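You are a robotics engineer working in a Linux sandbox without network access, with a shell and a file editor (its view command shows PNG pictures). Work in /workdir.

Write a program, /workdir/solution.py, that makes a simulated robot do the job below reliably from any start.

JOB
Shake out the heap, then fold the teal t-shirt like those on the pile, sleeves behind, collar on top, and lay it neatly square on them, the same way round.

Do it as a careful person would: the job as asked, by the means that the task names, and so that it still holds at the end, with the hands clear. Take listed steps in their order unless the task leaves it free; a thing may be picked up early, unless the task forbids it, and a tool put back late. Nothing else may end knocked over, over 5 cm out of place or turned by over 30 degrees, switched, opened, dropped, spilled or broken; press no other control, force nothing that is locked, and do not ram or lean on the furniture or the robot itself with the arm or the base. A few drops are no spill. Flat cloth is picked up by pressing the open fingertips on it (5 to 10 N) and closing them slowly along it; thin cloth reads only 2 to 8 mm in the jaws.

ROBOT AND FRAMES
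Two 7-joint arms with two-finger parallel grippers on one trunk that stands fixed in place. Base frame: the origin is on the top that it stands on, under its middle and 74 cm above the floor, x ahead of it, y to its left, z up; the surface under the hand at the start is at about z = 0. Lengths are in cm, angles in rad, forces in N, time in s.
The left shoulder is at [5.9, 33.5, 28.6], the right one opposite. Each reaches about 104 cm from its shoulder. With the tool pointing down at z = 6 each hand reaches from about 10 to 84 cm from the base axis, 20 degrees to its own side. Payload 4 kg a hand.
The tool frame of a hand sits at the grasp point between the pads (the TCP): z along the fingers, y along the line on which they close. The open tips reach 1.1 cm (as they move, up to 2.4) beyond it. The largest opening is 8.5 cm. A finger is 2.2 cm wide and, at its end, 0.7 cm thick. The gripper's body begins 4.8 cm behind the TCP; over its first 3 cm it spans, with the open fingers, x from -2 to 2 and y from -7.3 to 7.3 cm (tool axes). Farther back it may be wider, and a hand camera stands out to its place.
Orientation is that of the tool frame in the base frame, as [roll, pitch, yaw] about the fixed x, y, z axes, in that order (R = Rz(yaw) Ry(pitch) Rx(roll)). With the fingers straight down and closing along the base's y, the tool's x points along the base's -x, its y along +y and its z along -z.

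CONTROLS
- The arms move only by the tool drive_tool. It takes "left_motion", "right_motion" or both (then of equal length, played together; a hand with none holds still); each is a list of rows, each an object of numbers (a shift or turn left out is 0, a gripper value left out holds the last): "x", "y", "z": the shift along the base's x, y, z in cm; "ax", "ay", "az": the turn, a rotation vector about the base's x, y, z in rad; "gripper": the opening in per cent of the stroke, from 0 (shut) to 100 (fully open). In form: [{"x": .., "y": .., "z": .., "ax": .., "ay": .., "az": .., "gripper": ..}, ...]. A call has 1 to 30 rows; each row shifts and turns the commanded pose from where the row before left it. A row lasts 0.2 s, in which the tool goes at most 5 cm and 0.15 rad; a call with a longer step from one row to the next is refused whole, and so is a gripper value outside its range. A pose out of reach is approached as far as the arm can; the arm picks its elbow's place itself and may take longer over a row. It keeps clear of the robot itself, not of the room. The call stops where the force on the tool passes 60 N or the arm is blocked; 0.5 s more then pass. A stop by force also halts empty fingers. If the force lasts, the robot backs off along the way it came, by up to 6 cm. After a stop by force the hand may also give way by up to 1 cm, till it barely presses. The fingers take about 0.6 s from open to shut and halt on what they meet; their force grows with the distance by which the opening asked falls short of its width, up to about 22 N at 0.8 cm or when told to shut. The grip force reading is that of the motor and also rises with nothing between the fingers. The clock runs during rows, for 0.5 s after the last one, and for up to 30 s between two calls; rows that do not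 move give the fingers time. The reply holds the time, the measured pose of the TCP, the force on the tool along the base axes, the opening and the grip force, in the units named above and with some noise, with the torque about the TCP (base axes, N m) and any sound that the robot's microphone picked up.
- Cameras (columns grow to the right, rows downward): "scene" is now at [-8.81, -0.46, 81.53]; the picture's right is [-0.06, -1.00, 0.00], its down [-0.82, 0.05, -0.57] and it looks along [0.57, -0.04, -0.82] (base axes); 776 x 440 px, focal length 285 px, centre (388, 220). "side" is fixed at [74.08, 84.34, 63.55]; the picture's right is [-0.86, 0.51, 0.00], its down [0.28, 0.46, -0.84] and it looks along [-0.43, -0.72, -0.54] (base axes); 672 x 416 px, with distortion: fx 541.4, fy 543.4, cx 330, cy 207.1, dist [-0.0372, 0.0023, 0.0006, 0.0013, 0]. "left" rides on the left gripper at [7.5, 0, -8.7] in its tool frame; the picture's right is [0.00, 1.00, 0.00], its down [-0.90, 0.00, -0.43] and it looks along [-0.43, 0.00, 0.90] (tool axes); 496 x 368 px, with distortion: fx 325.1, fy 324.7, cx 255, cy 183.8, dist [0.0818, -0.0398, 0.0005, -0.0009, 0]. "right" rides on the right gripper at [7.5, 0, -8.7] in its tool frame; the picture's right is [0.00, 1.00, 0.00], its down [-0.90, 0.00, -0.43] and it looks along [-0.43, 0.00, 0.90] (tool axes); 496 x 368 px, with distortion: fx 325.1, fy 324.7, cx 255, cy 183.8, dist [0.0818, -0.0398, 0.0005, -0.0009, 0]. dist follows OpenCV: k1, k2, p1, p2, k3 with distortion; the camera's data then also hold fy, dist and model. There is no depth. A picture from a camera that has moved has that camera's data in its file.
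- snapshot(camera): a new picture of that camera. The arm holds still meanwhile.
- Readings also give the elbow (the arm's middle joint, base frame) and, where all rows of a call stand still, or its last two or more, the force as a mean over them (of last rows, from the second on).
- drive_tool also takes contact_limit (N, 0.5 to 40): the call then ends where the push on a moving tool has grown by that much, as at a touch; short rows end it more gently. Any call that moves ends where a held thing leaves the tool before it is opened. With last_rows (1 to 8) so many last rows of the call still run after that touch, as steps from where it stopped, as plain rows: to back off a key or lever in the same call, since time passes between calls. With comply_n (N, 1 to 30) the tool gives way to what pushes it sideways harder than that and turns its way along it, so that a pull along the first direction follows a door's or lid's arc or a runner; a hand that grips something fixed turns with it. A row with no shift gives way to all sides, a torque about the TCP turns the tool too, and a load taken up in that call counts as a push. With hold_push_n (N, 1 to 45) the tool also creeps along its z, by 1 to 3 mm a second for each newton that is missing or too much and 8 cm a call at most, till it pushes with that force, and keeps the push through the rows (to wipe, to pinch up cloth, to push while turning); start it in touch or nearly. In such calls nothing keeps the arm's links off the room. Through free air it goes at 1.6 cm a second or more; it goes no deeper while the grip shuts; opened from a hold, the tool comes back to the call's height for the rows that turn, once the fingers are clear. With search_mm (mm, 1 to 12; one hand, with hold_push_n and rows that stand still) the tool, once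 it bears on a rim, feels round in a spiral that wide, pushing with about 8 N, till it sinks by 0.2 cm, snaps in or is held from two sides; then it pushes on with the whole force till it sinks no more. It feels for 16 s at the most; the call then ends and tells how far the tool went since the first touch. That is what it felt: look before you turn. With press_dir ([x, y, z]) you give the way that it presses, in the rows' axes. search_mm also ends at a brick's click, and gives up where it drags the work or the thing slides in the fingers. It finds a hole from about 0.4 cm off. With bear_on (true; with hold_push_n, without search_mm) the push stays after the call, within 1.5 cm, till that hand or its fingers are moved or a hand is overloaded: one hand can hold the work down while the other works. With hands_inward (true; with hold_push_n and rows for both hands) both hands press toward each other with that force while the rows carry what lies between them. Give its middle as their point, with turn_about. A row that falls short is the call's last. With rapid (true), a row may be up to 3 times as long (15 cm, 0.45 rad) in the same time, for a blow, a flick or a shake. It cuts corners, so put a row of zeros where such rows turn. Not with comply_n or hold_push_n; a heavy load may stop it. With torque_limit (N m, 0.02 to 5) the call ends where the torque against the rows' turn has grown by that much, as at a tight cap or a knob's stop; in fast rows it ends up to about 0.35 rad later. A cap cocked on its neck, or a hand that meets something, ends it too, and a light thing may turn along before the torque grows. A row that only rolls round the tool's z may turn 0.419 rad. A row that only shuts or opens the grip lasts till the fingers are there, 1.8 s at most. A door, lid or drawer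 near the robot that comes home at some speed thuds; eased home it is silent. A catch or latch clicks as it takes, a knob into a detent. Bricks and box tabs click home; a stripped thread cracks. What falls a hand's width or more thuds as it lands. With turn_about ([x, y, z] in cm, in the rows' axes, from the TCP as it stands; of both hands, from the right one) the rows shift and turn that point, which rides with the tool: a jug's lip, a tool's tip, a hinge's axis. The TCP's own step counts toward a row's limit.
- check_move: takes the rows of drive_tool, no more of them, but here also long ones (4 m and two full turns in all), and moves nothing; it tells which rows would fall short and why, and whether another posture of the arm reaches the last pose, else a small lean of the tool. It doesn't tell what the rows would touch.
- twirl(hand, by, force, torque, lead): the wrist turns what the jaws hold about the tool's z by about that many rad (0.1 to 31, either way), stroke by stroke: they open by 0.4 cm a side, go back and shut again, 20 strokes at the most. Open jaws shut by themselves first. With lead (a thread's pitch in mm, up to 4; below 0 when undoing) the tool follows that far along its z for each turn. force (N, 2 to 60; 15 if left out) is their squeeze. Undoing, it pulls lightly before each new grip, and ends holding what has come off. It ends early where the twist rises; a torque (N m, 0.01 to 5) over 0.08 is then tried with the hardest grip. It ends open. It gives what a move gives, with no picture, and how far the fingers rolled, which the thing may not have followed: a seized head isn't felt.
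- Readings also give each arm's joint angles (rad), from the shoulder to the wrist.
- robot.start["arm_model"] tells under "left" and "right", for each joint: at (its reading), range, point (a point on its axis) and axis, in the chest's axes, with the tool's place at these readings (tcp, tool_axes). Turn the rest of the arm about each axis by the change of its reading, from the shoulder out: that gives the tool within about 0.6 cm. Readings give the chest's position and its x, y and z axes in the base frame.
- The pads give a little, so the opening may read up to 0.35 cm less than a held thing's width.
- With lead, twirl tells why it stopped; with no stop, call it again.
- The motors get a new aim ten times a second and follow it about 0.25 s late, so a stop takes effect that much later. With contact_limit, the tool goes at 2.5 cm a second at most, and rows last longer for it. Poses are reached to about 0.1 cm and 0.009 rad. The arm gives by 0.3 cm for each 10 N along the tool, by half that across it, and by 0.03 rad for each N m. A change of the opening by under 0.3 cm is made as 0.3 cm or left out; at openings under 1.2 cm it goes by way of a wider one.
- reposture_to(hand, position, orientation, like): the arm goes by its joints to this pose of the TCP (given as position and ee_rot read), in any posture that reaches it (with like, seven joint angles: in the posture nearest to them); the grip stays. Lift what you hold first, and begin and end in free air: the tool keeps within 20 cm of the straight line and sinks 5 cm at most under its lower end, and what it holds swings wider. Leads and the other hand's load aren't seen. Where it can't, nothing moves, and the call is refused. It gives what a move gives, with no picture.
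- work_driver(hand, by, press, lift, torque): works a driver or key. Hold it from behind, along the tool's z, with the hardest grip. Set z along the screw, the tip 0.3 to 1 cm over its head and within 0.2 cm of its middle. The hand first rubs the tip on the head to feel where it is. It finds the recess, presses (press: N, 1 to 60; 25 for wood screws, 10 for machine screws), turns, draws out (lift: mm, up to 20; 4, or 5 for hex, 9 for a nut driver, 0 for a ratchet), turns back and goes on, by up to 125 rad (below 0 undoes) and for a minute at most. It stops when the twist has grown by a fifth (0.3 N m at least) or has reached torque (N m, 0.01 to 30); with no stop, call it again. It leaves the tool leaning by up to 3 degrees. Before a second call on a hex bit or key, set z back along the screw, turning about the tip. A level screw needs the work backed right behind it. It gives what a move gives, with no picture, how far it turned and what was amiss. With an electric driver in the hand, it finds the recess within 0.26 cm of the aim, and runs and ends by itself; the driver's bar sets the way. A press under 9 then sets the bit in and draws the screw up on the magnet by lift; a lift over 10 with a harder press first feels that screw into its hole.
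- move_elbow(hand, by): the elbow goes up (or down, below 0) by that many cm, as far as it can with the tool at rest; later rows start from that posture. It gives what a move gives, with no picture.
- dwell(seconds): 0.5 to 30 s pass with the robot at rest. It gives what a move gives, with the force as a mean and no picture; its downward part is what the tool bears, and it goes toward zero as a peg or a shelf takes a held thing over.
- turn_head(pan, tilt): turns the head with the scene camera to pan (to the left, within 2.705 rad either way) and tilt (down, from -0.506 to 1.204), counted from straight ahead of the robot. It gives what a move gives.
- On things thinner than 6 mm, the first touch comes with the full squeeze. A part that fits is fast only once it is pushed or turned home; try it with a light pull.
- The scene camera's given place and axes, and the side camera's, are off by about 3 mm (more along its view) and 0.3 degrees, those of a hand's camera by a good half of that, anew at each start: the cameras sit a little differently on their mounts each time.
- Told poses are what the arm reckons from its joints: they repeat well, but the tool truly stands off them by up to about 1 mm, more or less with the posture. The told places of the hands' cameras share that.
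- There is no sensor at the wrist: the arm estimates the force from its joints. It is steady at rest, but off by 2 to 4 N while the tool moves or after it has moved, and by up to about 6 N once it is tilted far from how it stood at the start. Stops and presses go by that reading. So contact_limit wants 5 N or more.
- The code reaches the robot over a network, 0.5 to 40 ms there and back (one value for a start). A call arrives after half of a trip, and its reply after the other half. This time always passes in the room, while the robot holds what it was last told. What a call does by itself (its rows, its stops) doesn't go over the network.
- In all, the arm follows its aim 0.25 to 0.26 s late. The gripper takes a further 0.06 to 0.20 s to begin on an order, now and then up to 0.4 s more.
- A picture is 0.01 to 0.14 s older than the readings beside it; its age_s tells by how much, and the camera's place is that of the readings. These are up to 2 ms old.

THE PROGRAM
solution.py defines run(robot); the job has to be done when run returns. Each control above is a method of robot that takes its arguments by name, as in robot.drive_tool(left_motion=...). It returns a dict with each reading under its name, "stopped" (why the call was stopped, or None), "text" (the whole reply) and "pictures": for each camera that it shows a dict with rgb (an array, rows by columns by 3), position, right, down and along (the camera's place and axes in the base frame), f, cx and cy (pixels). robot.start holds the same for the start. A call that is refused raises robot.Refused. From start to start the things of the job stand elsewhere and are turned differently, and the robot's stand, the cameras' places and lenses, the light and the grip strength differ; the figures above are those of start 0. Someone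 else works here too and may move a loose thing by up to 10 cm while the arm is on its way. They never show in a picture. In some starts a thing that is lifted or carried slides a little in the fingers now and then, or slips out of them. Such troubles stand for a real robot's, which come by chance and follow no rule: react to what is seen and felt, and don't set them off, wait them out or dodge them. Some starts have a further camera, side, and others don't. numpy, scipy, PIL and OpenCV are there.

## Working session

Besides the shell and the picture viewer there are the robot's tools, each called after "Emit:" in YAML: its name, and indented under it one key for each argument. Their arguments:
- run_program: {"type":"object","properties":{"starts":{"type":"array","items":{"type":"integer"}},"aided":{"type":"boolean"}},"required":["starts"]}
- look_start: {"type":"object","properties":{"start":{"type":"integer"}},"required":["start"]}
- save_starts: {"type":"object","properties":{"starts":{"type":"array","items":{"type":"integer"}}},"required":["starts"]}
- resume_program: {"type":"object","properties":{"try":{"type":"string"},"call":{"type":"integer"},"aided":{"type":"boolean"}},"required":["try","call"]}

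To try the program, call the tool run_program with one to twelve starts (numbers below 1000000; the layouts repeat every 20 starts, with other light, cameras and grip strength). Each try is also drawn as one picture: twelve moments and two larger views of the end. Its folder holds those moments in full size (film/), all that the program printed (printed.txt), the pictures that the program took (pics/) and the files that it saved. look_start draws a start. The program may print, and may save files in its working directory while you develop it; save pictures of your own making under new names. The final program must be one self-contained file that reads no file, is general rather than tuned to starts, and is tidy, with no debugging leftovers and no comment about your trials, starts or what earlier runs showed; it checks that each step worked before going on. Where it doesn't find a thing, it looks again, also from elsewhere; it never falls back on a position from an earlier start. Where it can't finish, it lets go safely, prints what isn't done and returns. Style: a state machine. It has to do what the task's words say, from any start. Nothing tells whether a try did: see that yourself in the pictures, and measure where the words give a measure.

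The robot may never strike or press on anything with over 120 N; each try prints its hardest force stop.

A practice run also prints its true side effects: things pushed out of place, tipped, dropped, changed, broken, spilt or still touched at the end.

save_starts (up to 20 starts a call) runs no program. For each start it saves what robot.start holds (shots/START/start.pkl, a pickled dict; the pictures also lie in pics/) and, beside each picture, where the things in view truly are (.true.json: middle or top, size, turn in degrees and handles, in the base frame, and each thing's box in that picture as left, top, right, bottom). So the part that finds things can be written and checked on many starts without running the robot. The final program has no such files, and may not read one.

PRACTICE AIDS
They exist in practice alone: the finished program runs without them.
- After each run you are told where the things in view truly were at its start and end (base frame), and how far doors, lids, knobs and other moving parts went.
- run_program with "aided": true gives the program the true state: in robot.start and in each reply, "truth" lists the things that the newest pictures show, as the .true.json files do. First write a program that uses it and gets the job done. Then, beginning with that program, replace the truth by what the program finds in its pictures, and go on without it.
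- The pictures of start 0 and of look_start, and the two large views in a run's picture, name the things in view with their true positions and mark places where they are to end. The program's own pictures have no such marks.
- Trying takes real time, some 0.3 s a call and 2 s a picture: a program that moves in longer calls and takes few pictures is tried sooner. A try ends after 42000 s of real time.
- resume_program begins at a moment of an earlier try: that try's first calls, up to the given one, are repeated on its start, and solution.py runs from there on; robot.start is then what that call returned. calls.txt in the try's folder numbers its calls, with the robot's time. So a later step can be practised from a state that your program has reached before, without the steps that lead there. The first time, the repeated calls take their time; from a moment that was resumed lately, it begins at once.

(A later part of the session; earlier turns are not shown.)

```bash
cd /workdir && cat src/f_job.py
```

```text
# ---------------------------------------------------------------- the job

HEAD = dict(pan=0.0, tilt=1.0)
MOST_STEPS, MOST_SECONDS = 70, 900.0
FULL_STRETCH = 47.0          # a shirt drawn out this far lies between two opposite corners
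DOWN, UNKNOWN, UP = 1, 0, -1         # how the shirt's front lies
SHOW = np.array([44.0, 0.0])         # where the head camera sees the hanging shirt


class GiveUp(Exception):
    """The job cannot be finished."""


class Pile:
    """The folded shirts on their board, as measured from above."""

    def __init__(self, middle, collar, size, top, emblem):
        self.middle, self.collar, self.size, self.top, self.emblem = middle, collar, size, top, emblem

    def footprint(self, margin):
        corners = np.array([[1, 1], [1, -1], [-1, -1], [-1, 1]]) * (self.size / 2 + margin)
        return self.middle + turned(corners, self.collar)

    def body(self):
        return np.r_[at_height(self.footprint(1.0), 0.0), at_height(self.footprint(0.8), self.top)]


def emblem_near(view, place, radius):
    """The middle of the whole yellow emblem nearest to a place, or None."""
    found = []
    for part in blobs(morph(view.yellow, cv2.MORPH_CLOSE, 0.25), 18):
        ring = morph(part, cv2.MORPH_DILATE, 1.5) & ~morph(part, cv2.MORPH_DILATE, 0.75)
        middle = PLACES[part].mean(0)
        if view.teal[ring].mean() > 0.6 and view.seen[ring].all() and length(middle - place) < radius:
            found.append(middle)
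    return min(found, key=lambda middle: length(middle - place), default=None)


def cloth_in(view, least_area=60):
    cloth = morph(view.teal, cv2.MORPH_OPEN, 0.25)
    cloth |= view.yellow & morph(cloth, cv2.MORPH_CLOSE, 2.5)
    return blobs(morph(cloth, cv2.MORPH_CLOSE, 0.5), least_area)


class Job:
    """A state machine: each state is a method that returns the next one."""

    def __init__(self, robot):
        self.robot, self.arms, self.matcher = robot, Arms(robot), Matcher()
        self.table = self.pile = self.planner = None
        self.shirt = self.view = self.frame = self.plan = None
        self.grips = []              # where the shirt was last let go
        self.face = UNKNOWN
        self.history = []

    def run(self):
        state = self.survey
        while state is not None:
            late = len(self.history) >= MOST_STEPS or self.arms.reading["clock"] > MOST_SECONDS
            if late and state != self.let_go:
                raise GiveUp("too many attempts")
            self.history.append(state.__name__)
            try:
                state = state()
            except (Setback, self.robot.Refused) as setback:
                print(f"{self.history[-1]}: {setback}")
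                state = self.let_go

    # ---- looking

    def survey(self):
        """Finds the table and the pile, and plans the use of the table."""
        self.robot.turn_head(**HEAD)
        self.arms.park()
        view = View([self.arms.picture("scene")], 0.0)
        self.table = find_table(view)
        if self.table is None:
            raise Setback("the table is not in view")
        wood = is_wood(view.colour) & view.seen & self.table & morph(view.teal, cv2.MORPH_DILATE, 4.0)
        parts = [part for part in cloth_in(view) if (part & self.table).any()]
        if not parts:
            raise Setback("no shirt is in view")
        part = max(parts, key=lambda part: area(wood & ~part & morph(part, cv2.MORPH_DILATE, 4.0)))
        self.pile = self.measure_pile(0.95 * PLACES[part].mean(0))
        self.planner = Planner(self.table, self.pile)
        return self.inspect

    def measure_pile(self, place):
        """Measures the pile from two places above it."""
        hand, picture = self.arms.overhead(place + 16.0 * direction(np.arange(8) * np.pi / 4), heights=[50])
        here, other = self.arms.pose[hand], HANDS[hand == "left"]
        beside = [shifted(here, 15.0 * direction(here[3] + turn)) for turn in (-1.6, 1.6)]
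        self.arms.move(leg({hand: max(beside, key=lambda p: ease({hand: p[None], other: PARKED[other][None]}))}, FAST))
        pictures, sights = [self.arms.picture(hand), picture], []
        for picture in pictures:
            emblem = emblem_near(View([picture], 0.0), place, 25.0)
            if emblem is None:
                raise Setback("the pile is not where it seemed to be")
            sights.append((emblem, (picture["position"][:2] - emblem) / picture["position"][2]))
        apart, closing = sights[0][0] - sights[1][0], sights[1][1] - sights[0][1]
        top = float(apart @ closing / (closing @ closing))
        emblem = sights[1][0] + top * sights[1][1]
        view = View(pictures[1:], top - 0.6)
        part = next((part for part in cloth_in(view, 300) if sample(part, emblem)), None)
        if part is None or not 1.0 < top < 15.0:
            raise Setback("the pile cannot be measured")
        middle, angle, size = rectangle(filled(hull(outline(part))))
        quarter = max(range(4), key=lambda k: direction(angle + k * np.pi / 2) @ (middle - emblem))
        return Pile(middle, angle + quarter * np.pi / 2, size[::-1] if quarter % 2 else size, top, emblem)

    def watch_pile(self):
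        """Parks the hands, and measures the pile anew where its emblem has moved."""
        self.arms.park()
        for camera in (HANDS[int(self.pile.middle[1] < 0)], "scene"):
            emblem = emblem_near(View([self.arms.picture(camera)], self.pile.top), self.pile.emblem, 12.0)
            if emblem is not None:
                break
        if emblem is not None and length(emblem - self.pile.emblem) > 1.5:
            pile = self.measure_pile(self.pile.middle + emblem - self.pile.emblem)
            if np.abs(pile.size - self.pile.size).max() < 2.0:
                self.pile, self.planner = pile, Planner(self.table, pile)
            self.arms.park()

    def see_shirt(self, pictures, height):
        self.view = View([without(picture, self.pile.body()) for picture in pictures], height)
        near = morph(self.table, cv2.MORPH_DILATE, 2.0)
        parts = [part for part in cloth_in(self.view) if area(part & near) > 0.5 * area(part)]
        self.shirt = parts[0] if parts else None
        return self.shirt is not None

    def look_down(self, part, level):
        """Sees a part of the pattern from straight above."""
        if not self.see_shirt([self.arms.overhead(self.frame.to_table(part))[1]], level):
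            raise Setback("the shirt is not where it was left")

    def inspect(self):
        """Looks at the shirt on the table and chooses how to open it further."""
        self.watch_pile()
        if not self.see_shirt([self.arms.picture("scene")], 0.6):
            raise Setback("the shirt is not in view")
        last, shaken = self.history[-2], "shake" in self.history
        if shaken and area(self.shirt) > 0.45 * cv2.contourArea(PATTERN.astype(np.float32)):
            flat = self.matcher.fit(self.shirt, self.view.seen, True)[0]
            if flat.overlap > 0.85 and area(self.view.yellow & morph(self.shirt, cv2.MORPH_ERODE, 2.0)) > 10:
                self.face = UP
            if self.face == DOWN and self.lies_open(flat):
                self.frame = flat.frame
                if last in ("smooth", "pull"):
                    return self.fold_first_side
                if TUNE["smooth"] == "pull":
                    return self.pull
            fit = min([flat] + self.matcher.fit(self.shirt, self.view.seen, False), key=lambda fit: fit.cost)
            ways = [(BY_SIDE, self.spread), (BY_HEM, self.smooth)]
            if self.face == DOWN and self.history[-4::2] != ["smooth"] * 2:
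                ways.reverse()
            for hold, state in ways:
                self.plan = self.plan_hang(fit, hold)
                if self.plan:
                    return state
        if last == "shake" and longest_way(self.shirt)[1] > FULL_STRETCH:
            return self.stretch
        return self.shake

    def corner(self, fit, point, radius):
        """A corner of the hem or of a cuff as the outline shows it, or None."""
        outward = on_side(unit([1.0, 0.1] if point[1] else [1.0, -1.0]), np.sign(point[0]))
        return corner_near(outline(self.shirt), *fit.locate(point, outward), radius)

    def lies_open(self, flat):
        whole = all(self.corner(flat, on_side(point, side), 4.5) is not None
                    for point in (HEM, CUFF) for side in (1, -1))
        return whole and flat.overlap > 0.88 and min(self.planner.folding_margins(flat.frame)) > -3.0

    def plan_hang(self, fit, hold):
        """The best paths by which to hang the shirt up and the hand at the hold's first corner, or None."""
        options = []
        for side in (1, -1) if fit.overlap > 0.82 else ():
            grips, doubt, line = [], 0.0, hold.axes(side)[1]
            for point, inset in zip(on_side(hold.corners, side), on_side(hold.insets, side)):
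                corner = self.corner(fit, point, 6.5)
                if corner is not None and (fit.cover(point) < -2.5 or abs(fit.beyond_fold(point)) < 3.5):
                    place, (along, inset) = fit.locate(point, [line, inset])
                    grips.append(poses(corner + inset, 0.0, heading_of(along)))
                    doubt += length(place - corner)
            if len(grips) < 2:
                continue
            for margin, paths, first in self.ways_to_hang(grips, hold.span - 5.0, hold.depth + 7.0):
                lays = [self.planner.flat_lay(hold, at(paths, -1), first, face)[0]
                        for face in ([side * self.face] if self.face else [1, -1])]
                options.append((min(margin, 1.0) + np.mean(lays) - 0.3 * doubt, paths, first))
        return max(options, key=lambda option: option[0])[1:] if options else None

    def ways_to_hang(self, grips, span, height):
        """Paths from two pinches to the shirt hanging across in front of the robot, for either hand first."""
        grips = np.array(grips)
        line = grips[1, :2] - grips[0, :2]
        span = min(span, length(line) + 4.0)
        for first in HANDS:
            goal = np.pi / 2 * (-1 if first == "left" else 1)
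            turn = wrap(goal - heading_of(line))
            hanging = poses(SHOW + np.outer([-0.5, 0.5], span * direction(goal)), height,
                            grips[:, 3] + wrap(heading_of(line) - grips[:, 3]) + turn)
            tracks = carried(grips, hanging, [0.0, 0.0, 0.5, 1.0])
            tracks[..., 2] = [0.0, 6.0, 0.6 * height, height]
            for margin, paths in each_way(tracks, first):
                margin = min(margin, 10 * (2.0 - abs(turn)))
                if margin > -2.0:
                    yield margin, self.arms.unwound(paths), first

    # ---- opening the shirt

    def shake(self):
        """Takes the shirt by one end, shakes it and draws it out over the table."""
        way, _ = longest_way(self.shirt)
        ways = [way, -way, *direction(np.arange(12) * np.pi / 6)]
        middle, options = PLACES[self.shirt].mean(0), []
        for tip, outward in (tip_of(self.shirt, way) for way in ways):
            worth = min(length(tip - grip) for grip in self.grips or [middle])
            for (hand, other), flip in itertools.product((HANDS, HANDS[::-1]), (0.0, np.pi)):
                grip = poses(tip - 1.8 * outward, 0.0, heading_of(outward) + flip)
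                grip[3] = azimuth(hand, grip) + wrap(grip[3] - azimuth(hand, grip))
                margin = min(ease({hand: grip[None], other: PARKED[other][None]}),
                             sample(self.planner.room, grip[:2]) + 2.0)
                options.append((worth + 5 * min(margin - 1.0, 0.0) + 0.05 * margin, hand, grip))
        _, hand, grip = max(options, key=lambda option: option[0])
        self.grips, self.face = [grip[:2]], UNKNOWN
        self.arms.pinch({hand: grip}, 55, hover=1.6)
        self.draw_out(hand)
        return self.inspect

    def draw_out(self, hand):
        """Shakes the shirt that one hand holds and draws it out over the table."""
        path, here = self.planner.lane(hand), self.arms.pose[hand]
        high = {hand: reaching(hand, poses(0.5 * (path[0, :2] + path[2, :2]), 66.0, path[1, 3]))}
        self.arms.move(leg({hand: in_reach(hand, shifted(here, z=max(18.0 - here[2], 0.0)))}, FAST),
                       leg(high, FAST), *shaking(high, 2, 10.0), leg({hand: path[0]}, FAST))
        self.arms.check_hold([hand])
        self.arms.follow({hand: path}, [7.0] * 4, 70)
        self.grips = [path[-3, :2]]

    def hang(self, paths, slack, opening, hover):
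        """Pinches the shirt with both hands, lifts it, pulls it just taut and shakes it."""
        def apart(by):
            line = unit(self.arms.pose["left"][:2] - self.arms.pose["right"][:2])
            return {hand: shifted(self.arms.pose[hand], sign * by / 2 * line) for hand, sign in zip(HANDS, (1, -1))}

        self.arms.pinch(at(paths, 0), opening, hover)
        self.arms.move(leg(at(paths, 1)), leg(at(paths, 2), FAST), leg(at(paths, 3), FAST))
        self.arms.check_hold(HANDS)
        self.arms.move(leg(apart(slack), 0.5), contact_limit=6.0)
        self.arms.check_hold(HANDS)
        eased = apart(-TUNE["relax"])
        self.arms.move(leg(eased), *shaking(eased, TUNE["shake"], 7.0), leg(rows=1))
        self.arms.check_hold(HANDS)

    def lay(self, paths):
        """Carries the hanging shirt to the start of the paths and lays it along them."""
        way = carried(*(np.array([pair[hand] for hand in HANDS]) for pair in (self.arms.pose, at(paths, 0))), [0.5, 1])
        self.arms.move(*[leg(dict(zip(HANDS, way[:, i]))) for i in (0, 1)], leg(rows=1))
        self.arms.follow(paths, [BRISK, BRISK, BRISK, STEADY], 45)
        self.grips = [path[-3, :2] for path in paths.values()]

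    def stretch(self):
        """Lifts the drawn-out shirt by both ends and lays it down, which leaves it folded just once."""
        way, _ = longest_way(self.shirt)
        grips = []
        for sign in (-1, 1):
            tip, outward = tip_of(self.shirt, sign * way)
            grips.append(poses(tip - 2.2 * outward, 0.0, heading_of(sign * outward)))
        chord = length(grips[1][:2] - grips[0][:2])
        options = [(min(margin, 1.0) + self.planner.sheet_lay(at(paths, -1))[0], paths)
                   for margin, paths, _ in self.ways_to_hang(grips, chord - 2.0, 44.0)]
        if not options:
            return self.shake
        self.hang(max(options, key=lambda option: option[0])[1], max(60.0 - chord, 6.0), 50, 1.2)
        self.lay(self.planner.sheet_lay(self.arms.pose)[1])
        return self.inspect

    def hang_and_lay(self, hold):
        """Hangs the shirt up open, looks for its print and lays it flat, face down if the arms can."""
        paths, first = self.plan
        self.face = UNKNOWN
        self.hang(paths, 10.0, 44, 0.8)
        start, end = self.arms.pose[first], self.arms.pose[HANDS[first == "left"]]
        line = unit(end[:2] - start[:2])
        along, depth = np.meshgrid(np.arange(4, length(end[:2] - start[:2]), CELL), np.arange(8, 40, CELL))
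        colour, seen = resample(self.arms.picture("scene"), at_height(start[:2] + along[..., None] * line, start[2] - depth))
        near_side = left_of(line) * np.sign(-left_of(line) @ start[:2])
        shows_print = area(is_yellow(colour) & seen & morph(is_teal(colour), cv2.MORPH_CLOSE, 3.0)) > 4.0
        side = hold.side_for(line, near_side if shows_print else -near_side)
        down, up = (self.planner.flat_lay(hold, self.arms.pose, first, s) for s in (side, -side))
        face = DOWN if down[0] > min(up[0] - 2.0, -4.5) else UP
        self.lay(down[1] if face == DOWN else up[1])
        self.face = face
        return self.inspect

    def spread(self):
        """Opens the shirt by the hem and the cuff of one side, which lets either face be laid down."""
        return self.hang_and_lay(BY_SIDE)

    def smooth(self):
        """Hangs the shirt by its hem and lays it down smooth."""
        return self.hang_and_lay(BY_HEM)

    def pull(self):
        """Draws the shoulders away from the hem."""
        self.look_down(dotted(PATTERN), 0.4)
        rim = self.edges()[0]
        edges = [np.max(rim[np.abs(rim[:, 0] - side * 9.5) < 1.0, 1], initial=35.0) for side in (1, -1)]
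        missing = 44.4 - np.mean(edges) + np.median(rim[(np.abs(rim[:, 0]) < 10) & (rim[:, 1] < 10), 1])
        tracks = self.frame.tracks(smoothing_tracks(edges, np.clip(missing, 0.0, 6.0) + 2.5))
        paths = self.arms.unwound(max((both_hands(tracks, hand) for hand in HANDS), key=lambda way: way[0])[1])
        self.arms.pinch(at(paths, 0), 40)
        self.arms.follow(paths, [2.0, 2.0], 40)
        return self.inspect

    # ---- folding

    def edges(self):
        """The shirt's outline and its filling in pattern axes."""
        return self.frame.to_pattern(outline(self.shirt)), self.frame.to_pattern(PLACES[self.shirt])

    def side_edge(self, side):
        """How far the shirt reaches to a side, at the height of the hem and at that of the cuff."""
        points = on_side(self.edges()[1], side)
        heights = np.arange(4.0, 38.0, 2.0)
        reach = [np.max(points[np.abs(points[:, 1] - v) < 0.5, 0], initial=0.0) for v in heights]
        return np.polyval(np.polyfit(heights, reach, 1), [1.5, CUFF[1]])

    def fold(self, tracks_for, lean, opening):
        """Runs the easiest version of a fold and lets go."""
        options = [both_hands(self.frame.tracks(tracks_for(angle)), first)
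                   for angle in (lean, lean / 2, 0.0) for first in HANDS]
        paths = self.arms.unwound(max(options, key=lambda option: min(option[0], 0.5))[1])
        self.arms.pinch(at(paths, 0), opening)
        self.arms.follow(paths, [STEADY] * 6, 38)

    def fold_side(self, side, creases):
        flat = Fit(np.r_[self.frame.middle, self.frame.neck - np.pi / 2, Matcher.NO_FOLD], 0.0, 1.0)
        corners = [self.corner(flat, on_side(point, side), 5.0) for point in (HEM, CUFF)]
        if any(corner is None for corner in corners):
            raise Setback("a corner of the shirt is not flat")
        hem, cuff = self.frame.to_pattern(np.array(corners))
        self.fold(lambda lean: side_fold_tracks(side, lean, hem, cuff, creases), TUNE["side_lean"], TUNE["side_opening"])

    def fold_first_side(self):
        """Folds one side with its sleeve onto the back."""
        self.look_down(dotted(PATTERN), 0.4)
        self.frame = self.matcher.fit(self.shirt, self.view.seen, True)[0].frame
        self.fold_side(1, [self.pile.size[1] / 2] * 2)
        return self.fold_second_side

    def fold_second_side(self):
        """Folds the other side, so that the shirt gets the width of those on the pile."""
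        self.look_down(dotted(np.minimum(PATTERN, [12, 99])), 0.5)
        half, first = self.pile.size[1] / 2, self.side_edge(1)
        if np.abs(first - half).max() > 4.0:
            raise Setback("the first side is not folded straight")
        self.fold_side(-1, half - np.clip(first - half, -1.5, 1.5))
        return self.fold_half

    def fold_half(self):
        """Folds the hem up to the shoulders."""
        self.look_down(dotted(np.clip(PATTERN, [-12, -9], [12, 99])), 0.6)
        rim = self.edges()[0]
        middles = (self.side_edge(1) - self.side_edge(-1)) / 2
        hem = [np.min(rim[np.abs(rim[:, 0] - middles[0] - side * GRIP_SPACING) < 1.0, 1], initial=9.0) for side in (1, -1)]
        top = np.percentile(rim[:, 1], 97)
        self.fold(lambda lean: half_fold_tracks(lean, hem, top, middles), TUNE["half_lean"], TUNE["half_opening"])
        return self.stack

    def stack(self):
        """Lifts the folded shirt by its neck end and lays it, turned over, on the pile."""
        self.watch_pile()
        self.look_down(dotted(np.clip(PATTERN, [-13, 19], [13, 99])), 1.0)
        rim, points = self.edges()
        low, high = np.percentile(points, [1, 99], axis=0)
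        middle, size = (low[0] + high[0]) / 2, high[1] - low[1] + 0.5
        edges = [np.max(rim[np.abs(rim[:, 0] - middle - side * GRIP_SPACING) < 1.0, 1], initial=30.0) for side in (1, -1)]
        held = gathered(TUNE["pack_opening"], TUNE["pack_inset"])
        lifting = self.frame.tracks(lifting_tracks(edges, size, middle))
        options = []
        for rising in ((0, 0), (0.3, 0), (0, 0.3), (0.6, 0), (0, 0.6)):
            laying = stacking_tracks(self.pile, TUNE["pile_lean"], rising, size, held)
            laying[..., 3] = lifting[0, 0, 3] + wrap(laying[0, 0, 3] - lifting[0, 0, 3])
            between = carried(lifting[:, -1], laying[:, 0], [0.5])
            options.append(both_hands(np.concatenate([lifting, between, laying], 1), self.planner.first))
        paths = self.arms.unwound(max(options, key=lambda option: min(option[0], 0.8))[1])
        self.arms.pinch(at(paths, 0), TUNE["pack_opening"], 1.3)
        self.arms.move(*[leg(at(paths, i), STEADY) for i in range(1, 5)])
        self.arms.check_hold(HANDS)
        self.arms.move(*[leg(at(paths, i), STEADY) for i in (5, 6)])
        self.arms.check_hold(HANDS)
        self.arms.follow(paths, [2.5, 1.5, STEADY, STEADY, STEADY, STEADY], 40)
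        return self.check_stack

    def check_stack(self):
        self.arms.overhead(self.pile.footprint(4.0))
        self.arms.park()
        return None

    # ---- after a setback

    def let_go(self):
        """Puts down whatever is still held and clears the hands."""
        self.arms.settle(HANDS)
        lifted = [hand for hand in HANDS if self.arms.holds(hand) and self.arms.pose[hand][2] > 8.0]
        try:
            if lifted and self.history[-2] != "let_go":
                other = HANDS[lifted[0] == "left"]
                self.arms.release([other])
                self.arms.travel({other: PARKED[other]})
                self.face = UNKNOWN
                self.draw_out(lifted[0])
        finally:
            self.arms.release(HANDS)
        return self.inspect if self.planner else self.survey


def run(robot):
    job = Job(robot)
    try:
        job.run()
    except GiveUp as reason:
        print(f"The shirt is not folded and on the pile: {reason}.")
```

```bash
cd /workdir && cat src/a_geo.py src/b_see.py
```

```text
"""Shake out a crumpled t-shirt, fold it like those on the pile and lay it on them."""
import itertools
import re

import cv2
import numpy as np
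from scipy.optimize import minimize
from scipy.spatial.transform import Rotation

HANDS = ("left", "right")

# ---------------------------------------------------------------- geometry


def unit(v):
    v = np.asarray(v, float)
    return v / np.maximum(np.linalg.norm(v, axis=-1, keepdims=True), 1e-9)


def heading_of(v):
    v = np.asarray(v, float)
    return np.arctan2(v[..., 1], v[..., 0])


def direction(angle):
    return np.stack([np.cos(angle), np.sin(angle)], -1)


def left_of(v):
    v = np.asarray(v, float)
    return np.stack([-v[..., 1], v[..., 0]], -1)


def wrap(angle):
    return (angle + np.pi) % (2 * np.pi) - np.pi


def turned(points, angle):
    points = np.asarray(points, float)
    return points * np.cos(angle) + left_of(points) * np.sin(angle)


def at_height(xy, z):
    xy = np.asarray(xy, float)
    return np.concatenate([xy, np.broadcast_to(z, xy.shape[:-1])[..., None]], -1)


def length(v):
    return np.linalg.norm(v, axis=-1)


# ---------------------------------------------------------------- arm model
# A hand's pose is [x, y, z, heading, lean_x, lean_y]: the place of the shut fingertips, with the
# tool pointing down and its camera towards the heading, then turned by the level rotation lean.

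SHOULDER = {"left": np.array([6.0, 33.0, 28.6]), "right": np.array([6.0, -33.0, 28.6])}
UPPER_ARM, FOREARM, WRIST_TO_TIP, TCP_TO_TIP = 42.1, 31.4, 33.8, 2.4
CAMERA_ON_HAND, CAMERA_TILT = np.array([7.5, 0.0, -11.1]), 0.445
MAST = np.array([[0.0, 0, 3, 6.5], [2.0, 0, 9, 5.5]]
                + [[-3 - z / 12, 0, z, 4.5] for z in range(14, 71, 7)])


def poses(xy, z, heading=0.0, lean=(0.0, 0.0)):
    xy, lean = np.asarray(xy, float), np.asarray(lean, float)
    columns = np.broadcast_arrays(xy[..., 0], xy[..., 1], z, heading, lean[..., 0], lean[..., 1])
    return np.stack(columns, -1).astype(float)


def shifted(pose, xy=(0.0, 0.0), z=0.0):
    return pose + poses(xy, z)


def lean_towards(xy, angle):
    """The lean that swings the fingers by angle towards the level direction xy."""
    return -left_of(unit(xy)) * np.asarray(angle)[..., None]


def pointing(lean):
    """Where the fingers point at a lean."""
    angle = length(lean)
    return at_height(left_of(unit(lean)) * np.sin(angle)[..., None], -np.cos(angle))


def tool_axes(pose):
    """Rotation matrices of the tool for poses (..., 6)."""
    flat = pose.reshape(-1, 6)
    c, s = np.cos(flat[:, 3]), np.sin(flat[:, 3])
    zero = np.zeros_like(c)
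    down = np.stack([c, s, zero, s, -c, zero, zero, zero, zero - 1], -1).reshape(-1, 3, 3)
    lean = Rotation.from_rotvec(at_height(flat[:, 4:], 0.0)).as_matrix()
    return (lean @ down).reshape(pose.shape[:-1] + (3, 3))


def azimuth(hand, pose):
    return heading_of(pose[..., :2] - SHOULDER[hand][:2])


def elbow_for(hand, wrist):
    """The elbow's highest place for a place of the wrist."""
    shoulder = SHOULDER[hand]
    line = unit(wrist - shoulder)
    span = np.clip(length(wrist - shoulder), 12, UPPER_ARM + FOREARM - 0.1)[..., None]
    along = (span ** 2 + UPPER_ARM ** 2 - FOREARM ** 2) / (2 * span)
    upward = unit(np.array([0, 0, 1.0]) - line * line[..., 2:])
    return shoulder + line * along + upward * np.sqrt(np.maximum(UPPER_ARM ** 2 - along ** 2, 0))


def reaching(hand, pose):
    """Poses in the air lean outward as far as their height and distance demand."""
    extra = np.linspace(0, 1.4, 21)
    leans = pose[..., None, 4:] + lean_towards(direction(azimuth(hand, pose))[..., None, :], extra)
    fingers = pointing(leans)
    wrist = pose[..., None, :3] - WRIST_TO_TIP * fingers
    straight = np.sum(unit(wrist - elbow_for(hand, wrist)) * fingers, -1)
    excess = np.maximum(length(wrist - SHOULDER[hand]) - 70.0, 30 * (np.cos(1.86) - straight))
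    choice = np.where(pose[..., 2] > 5, np.maximum(excess, 0).argmin(-1), 0)
    lean = np.take_along_axis(leans, choice[..., None, None], -2)[..., 0, :]
    return np.concatenate([pose[..., :4], lean], -1)


def in_reach(hand, pose):
    """The pose, moved towards or from the shoulder where the arm would be stretched or folded up."""
    wrist = pose[..., :3] - WRIST_TO_TIP * pointing(pose[..., 4:]) - SHOULDER[hand]
    near, far = (np.sqrt(np.maximum(span ** 2 - wrist[..., 2] ** 2, 0)) for span in (25.5, 72.0))
    out = length(wrist[..., :2])
    return pose + poses(unit(wrist[..., :2]) * (np.clip(out, near, far) - out)[..., None], 0.0)


def finer(path):
    """A path (..., n, 6) with the middles of its stretches added."""
    return np.concatenate([path[..., :1, :], np.stack([(path[..., :-1, :] + path[..., 1:, :]) / 2, path[..., 1:, :]],
                                                      -2).reshape(path.shape[:-2] + (-1, 6))], -2)


def arm_spheres(hand, pose, elbow=None):
    """Spheres (..., n, 4) that cover an arm."""
    shoulder, tip, axes = SHOULDER[hand], pose[..., :3], tool_axes(pose)
    wrist = tip - WRIST_TO_TIP * axes[..., 2]
    elbow = elbow_for(hand, wrist) if elbow is None else elbow
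    parts = [(np.broadcast_to(shoulder * [1, 1, f], tip.shape), 5.2) for f in (0.1, 0.4, 0.7, 1.0)]
    parts += [(shoulder + (elbow - shoulder) * f, 5.2) for f in (0.17, 0.34, 0.5, 0.67, 0.84, 1.0)]
    parts += [(elbow + (wrist - elbow) * f, 4.8) for f in (0.2, 0.4, 0.6, 0.8, 1.0)]
    for x, z, radius in ((0, -27.5, 4.6), (0, -21.5, 4.4), (0, -15.5, 4.2), (0, -9.5, 4.0),
                         (0, -3.5, 2.2), (7.5, -12, 2.8), (5.0, -18.5, 3.6)):
        parts.append((tip + axes[..., 0] * x + axes[..., 2] * z, radius))
    return np.stack([at_height(centre, radius) for centre, radius in parts], -2)


def gap_between(a, b):
    a3, b3 = a[..., :3], b[..., :3]
    square = (np.sum(a3 ** 2, -1)[..., :, None] + np.sum(b3 ** 2, -1)[..., None, :]
              - 2 * a3 @ np.swapaxes(b3, -1, -2))
    return (np.sqrt(np.maximum(square, 0)) - a[..., :, None, 3] - b[..., None, :, 3]).min((-1, -2))


def ease(paths):
    """Least margin, in cm, to the limits of reach, joints and robot along paths {hand: (..., n, 6)}."""
    margins, bodies = [], []
    for hand, path in paths.items():
        axes = tool_axes(path)
        wrist = path[..., :3] - WRIST_TO_TIP * axes[..., 2]
        elbow = elbow_for(hand, wrist)
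        span = length(wrist - SHOULDER[hand])
        fore = np.einsum("...i,...ij->...j", unit(wrist - elbow), axes)
        bend, roll = np.arccos(np.clip(fore[..., 2], -1, 1)), heading_of(fore)
        body = arm_spheres(hand, path, elbow)
        bodies.append(body)
        out = np.minimum(length(wrist[..., :2] - SHOULDER[hand][:2]), length(path[..., :2] - SHOULDER[hand][:2]))
        margins += [span - 24.6, 2 * (72.5 - span), 25 * (2.0 - bend), out - 17.0,
                    15 * (2.95 - np.abs(np.unwrap(roll, axis=-1))),
                    gap_between(body[..., 4:, :], MAST), gap_between(body[..., 15:, :], body[..., :4, :]) - 1]
    if len(bodies) == 2:
        margins.append(gap_between(*bodies) - 2)
    return np.min(np.broadcast_arrays(*margins), axis=(0, -1))


def each_way(tracks, first):
    """The margins and the paths by hand of the ways to run two tracks (..., 2, n, 6), the first with the hand first.

    A track's heading runs along the cloth, so each camera may face either way."""
    hands = (first, HANDS[first == "left"])
    base = [reaching(hand, tracks[..., i, :, :]) for i, hand in enumerate(hands)]
    for flips in itertools.product((0.0, np.pi), repeat=2):
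        paths = {hand: path + poses((0, 0), 0, flip) for hand, path, flip in zip(hands, base, flips)}
        margin = ease(paths)
        for hand, path in paths.items():
            margin = margin - 0.1 * np.abs(wrap(path[..., 3] - azimuth(hand, path))).max(-1)
        yield margin, paths


def best_margin(tracks, firsts=HANDS):
    return np.max([margin for first in firsts for margin, _ in each_way(tracks, first)], axis=0)


def both_hands(tracks, first):
    return max(each_way(tracks, first), key=lambda way: way[0])


# ---------------------------------------------------------------- seeing
# Pictures are laid flat onto a map of the table: index [i, j] is the place ORIGIN + CELL * (i, j).

CELL = 0.25
ORIGIN = np.array([-15.0, -75.0])
MAP_SHAPE = (440, 600)
PLACES = ORIGIN + CELL * np.moveaxis(np.indices(MAP_SHAPE), 0, -1)


def to_map(xy):
    return (np.asarray(xy, float) - ORIGIN) / CELL


def sample(layer, xy):
    index = np.clip(np.rint(to_map(xy)).astype(int), 0, np.array(MAP_SHAPE) - 1)
    return layer[index[..., 0], index[..., 1]]


def filled(polygon):
    mask = np.zeros(MAP_SHAPE, np.uint8)
    cv2.fillPoly(mask, [np.rint(to_map(polygon)[:, ::-1] * 16).astype(np.int32)], 1, shift=4)
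    return mask > 0


def disc(radius):
    size = 2 * int(round(radius / CELL)) + 1
    return cv2.getStructuringElement(cv2.MORPH_ELLIPSE, (size, size))


def morph(mask, operation, radius):
    return cv2.morphologyEx(mask.astype(np.uint8), operation, disc(radius)) > 0


def signed_distance(mask):
    """Distance in cm from the mask's edge, positive inside."""
    inside = mask.astype(np.uint8)
    distance = [cv2.distanceTransform(m, cv2.DIST_L2, 5) for m in (inside, 1 - inside)]
    return CELL * np.where(mask, distance[0] - 0.5, 0.5 - distance[1])


def blobs(mask, least_area):
    """The connected parts of a mask with their holes filled, largest first."""
    contours, _ = cv2.findContours(mask.astype(np.uint8), cv2.RETR_EXTERNAL, cv2.CHAIN_APPROX_NONE)
    parts = []
    for contour in sorted(contours, key=cv2.contourArea, reverse=True):
        if cv2.contourArea(contour) * CELL ** 2 >= least_area:
            parts.append(cv2.drawContours(np.zeros(mask.shape, np.uint8), [contour], 0, 1, -1) > 0)
    return parts


def outline(mask):
    contours, _ = cv2.findContours(mask.astype(np.uint8), cv2.RETR_EXTERNAL, cv2.CHAIN_APPROX_NONE)
    return ORIGIN + CELL * np.concatenate(contours)[:, 0, ::-1]


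def hull(points):
    return cv2.convexHull(np.asarray(points, np.float32))[:, 0].astype(float)


def area(mask):
    return np.count_nonzero(mask) * CELL ** 2


def project(picture, xyz):
    """Column, row and depth of points in a picture."""
    offset = np.asarray(xyz, float) - picture["position"]
    depth = offset @ np.asarray(picture["along"])
    ahead = np.maximum(depth, 1.0)
    x, y = offset @ np.asarray(picture["right"]) / ahead, offset @ np.asarray(picture["down"]) / ahead
    lost = depth < 1.0
    if picture.get("dist") is not None:
        k1, k2, p1, p2, k3 = picture["dist"]
        r2 = x * x + y * y
        lost = lost | (r2 > 1.4)
        gain = 1 + r2 * (k1 + r2 * (k2 + r2 * k3))
        x, y = (x * gain + 2 * p1 * x * y + p2 * (r2 + 2 * x * x),
                y * gain + p1 * (r2 + 2 * y * y) + 2 * p2 * x * y)
    column = picture["cx"] + picture["f"] * x
    row = picture["cy"] + picture.get("fy", picture["f"]) * y
    return np.where(lost, -1e3, column), np.where(lost, -1e3, row), depth


def unblocked(picture, spheres, on_hand):
    """The pixels of a picture that neither the spheres nor a hand camera's open fingers hide."""
    free = np.ones(picture["rgb"].shape[:2], np.uint8)
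    pinhole = dict(picture, dist=None)
    for sphere in spheres:
        sight = sphere[:3] - picture["position"]
        across = unit(np.cross(sight, picture["right"]))
        turn = np.linspace(0, 2 * np.pi, 12, endpoint=False)[:, None]
        rim = sphere[:3] + 1.15 * sphere[3] * (np.cos(turn) * across
                                               + np.sin(turn) * unit(np.cross(sight, across)))
        column, row, depth = project(pinhole, rim)
        if depth.min() > 8:
            cv2.fillConvexPoly(free, np.rint(np.c_[column, row]).astype(np.int32), 0)
    if on_hand:
        row, column = np.indices(free.shape)
        free[(row > picture["cy"] + 0.11 * picture["f"])
             & (np.abs(column - picture["cx"]) > 0.29 * picture["f"])] = 0
    free[:2] = free[-2:] = free[:, :2] = free[:, -2:] = 0
    return free


def without(picture, corners):
    """The picture with the convex body that has these corners blanked out."""
    column, row, _ = project(dict(picture, dist=None), corners)
    free = picture["free"].copy()
    cv2.fillConvexPoly(free, np.rint(hull(np.c_[column, row])).astype(np.int32), 0)
    return dict(picture, free=free)


def resample(picture, xyz):
    """Colours that a picture shows at the points xyz (rows, columns, 3), and where it shows any."""
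    column, row, _ = (a.astype(np.float32) for a in project(picture, xyz))
    colour = cv2.remap(picture["rgb"], column, row, cv2.INTER_LINEAR)
    seen = cv2.remap(picture["free"], column, row, cv2.INTER_NEAREST) > 0
    return cv2.GaussianBlur(colour.astype(np.float32), (0, 0), 0.7) + 1, seen


def is_teal(colour):
    r, g, b = np.moveaxis(colour, -1, 0)
    return (r < 0.62 * np.minimum(g, b)) & (g > 22) & (b < 1.4 * g) & (g < 1.3 * b)


def is_yellow(colour):
    r, g, b = np.moveaxis(colour, -1, 0)
    return (b < 0.55 * g) & (r > 0.8 * g) & (r < 1.3 * g) & (g > 60)


def is_wood(colour):
    r, g, b = np.moveaxis(colour, -1, 0)
    return (r > 1.08 * g) & (r < 1.6 * g) & (b < 0.85 * g)


class View:
    """Pictures laid flat at a height; the first picture that shows a place counts."""

    def __init__(self, pictures, height):
        self.colour = np.ones(MAP_SHAPE + (3,), np.float32)
        self.seen = np.zeros(MAP_SHAPE, bool)
        for picture in reversed(pictures):
            colour, seen = resample(picture, at_height(PLACES, height))
            self.colour[seen] = colour[seen]
            self.seen |= seen
        self.teal = is_teal(self.colour) & self.seen
        self.yellow = is_yellow(self.colour) & self.seen


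def find_table(view):
    """The table top: the hull of the even grey that lies in front of the mast."""
    chroma = view.colour / view.colour[..., 1:2]
    near = view.seen & ~view.teal & (length(PLACES - [18, 0]) < 22)
    tint, level = np.median(chroma[near], 0), np.median(view.colour[near][:, 1])
    grey = (view.seen & (np.abs(chroma - tint).max(-1) < 0.09)
            & (np.abs(np.log(view.colour[..., 1] / level)) < 0.55))
    parts = [p for p in blobs(morph(grey, cv2.MORPH_OPEN, 1.5), 100) if (p & near).any()]
    return filled(hull(np.concatenate([outline(p) for p in parts]))) if parts else None


def rectangle(mask):
    """Middle, angle and sizes of the rectangle that fits a mask, unmoved by small ears."""
    points = PLACES[mask]
    some = points[::5]

    def extent(cloud, angle):
        return np.percentile(turned(cloud, -angle), [2, 98], axis=0)

    angles = np.radians(np.arange(0, 90, 3.0))
    for step in (0.5, None):
        angle = min(angles, key=lambda a: np.prod(np.diff(extent(some, a), axis=0)))
        if step:
            angles = angle + np.radians(np.arange(-3, 3.1, step))
    low, high = extent(points, angle)
    return turned((low + high) / 2, angle), angle, (high - low) / 0.96
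```

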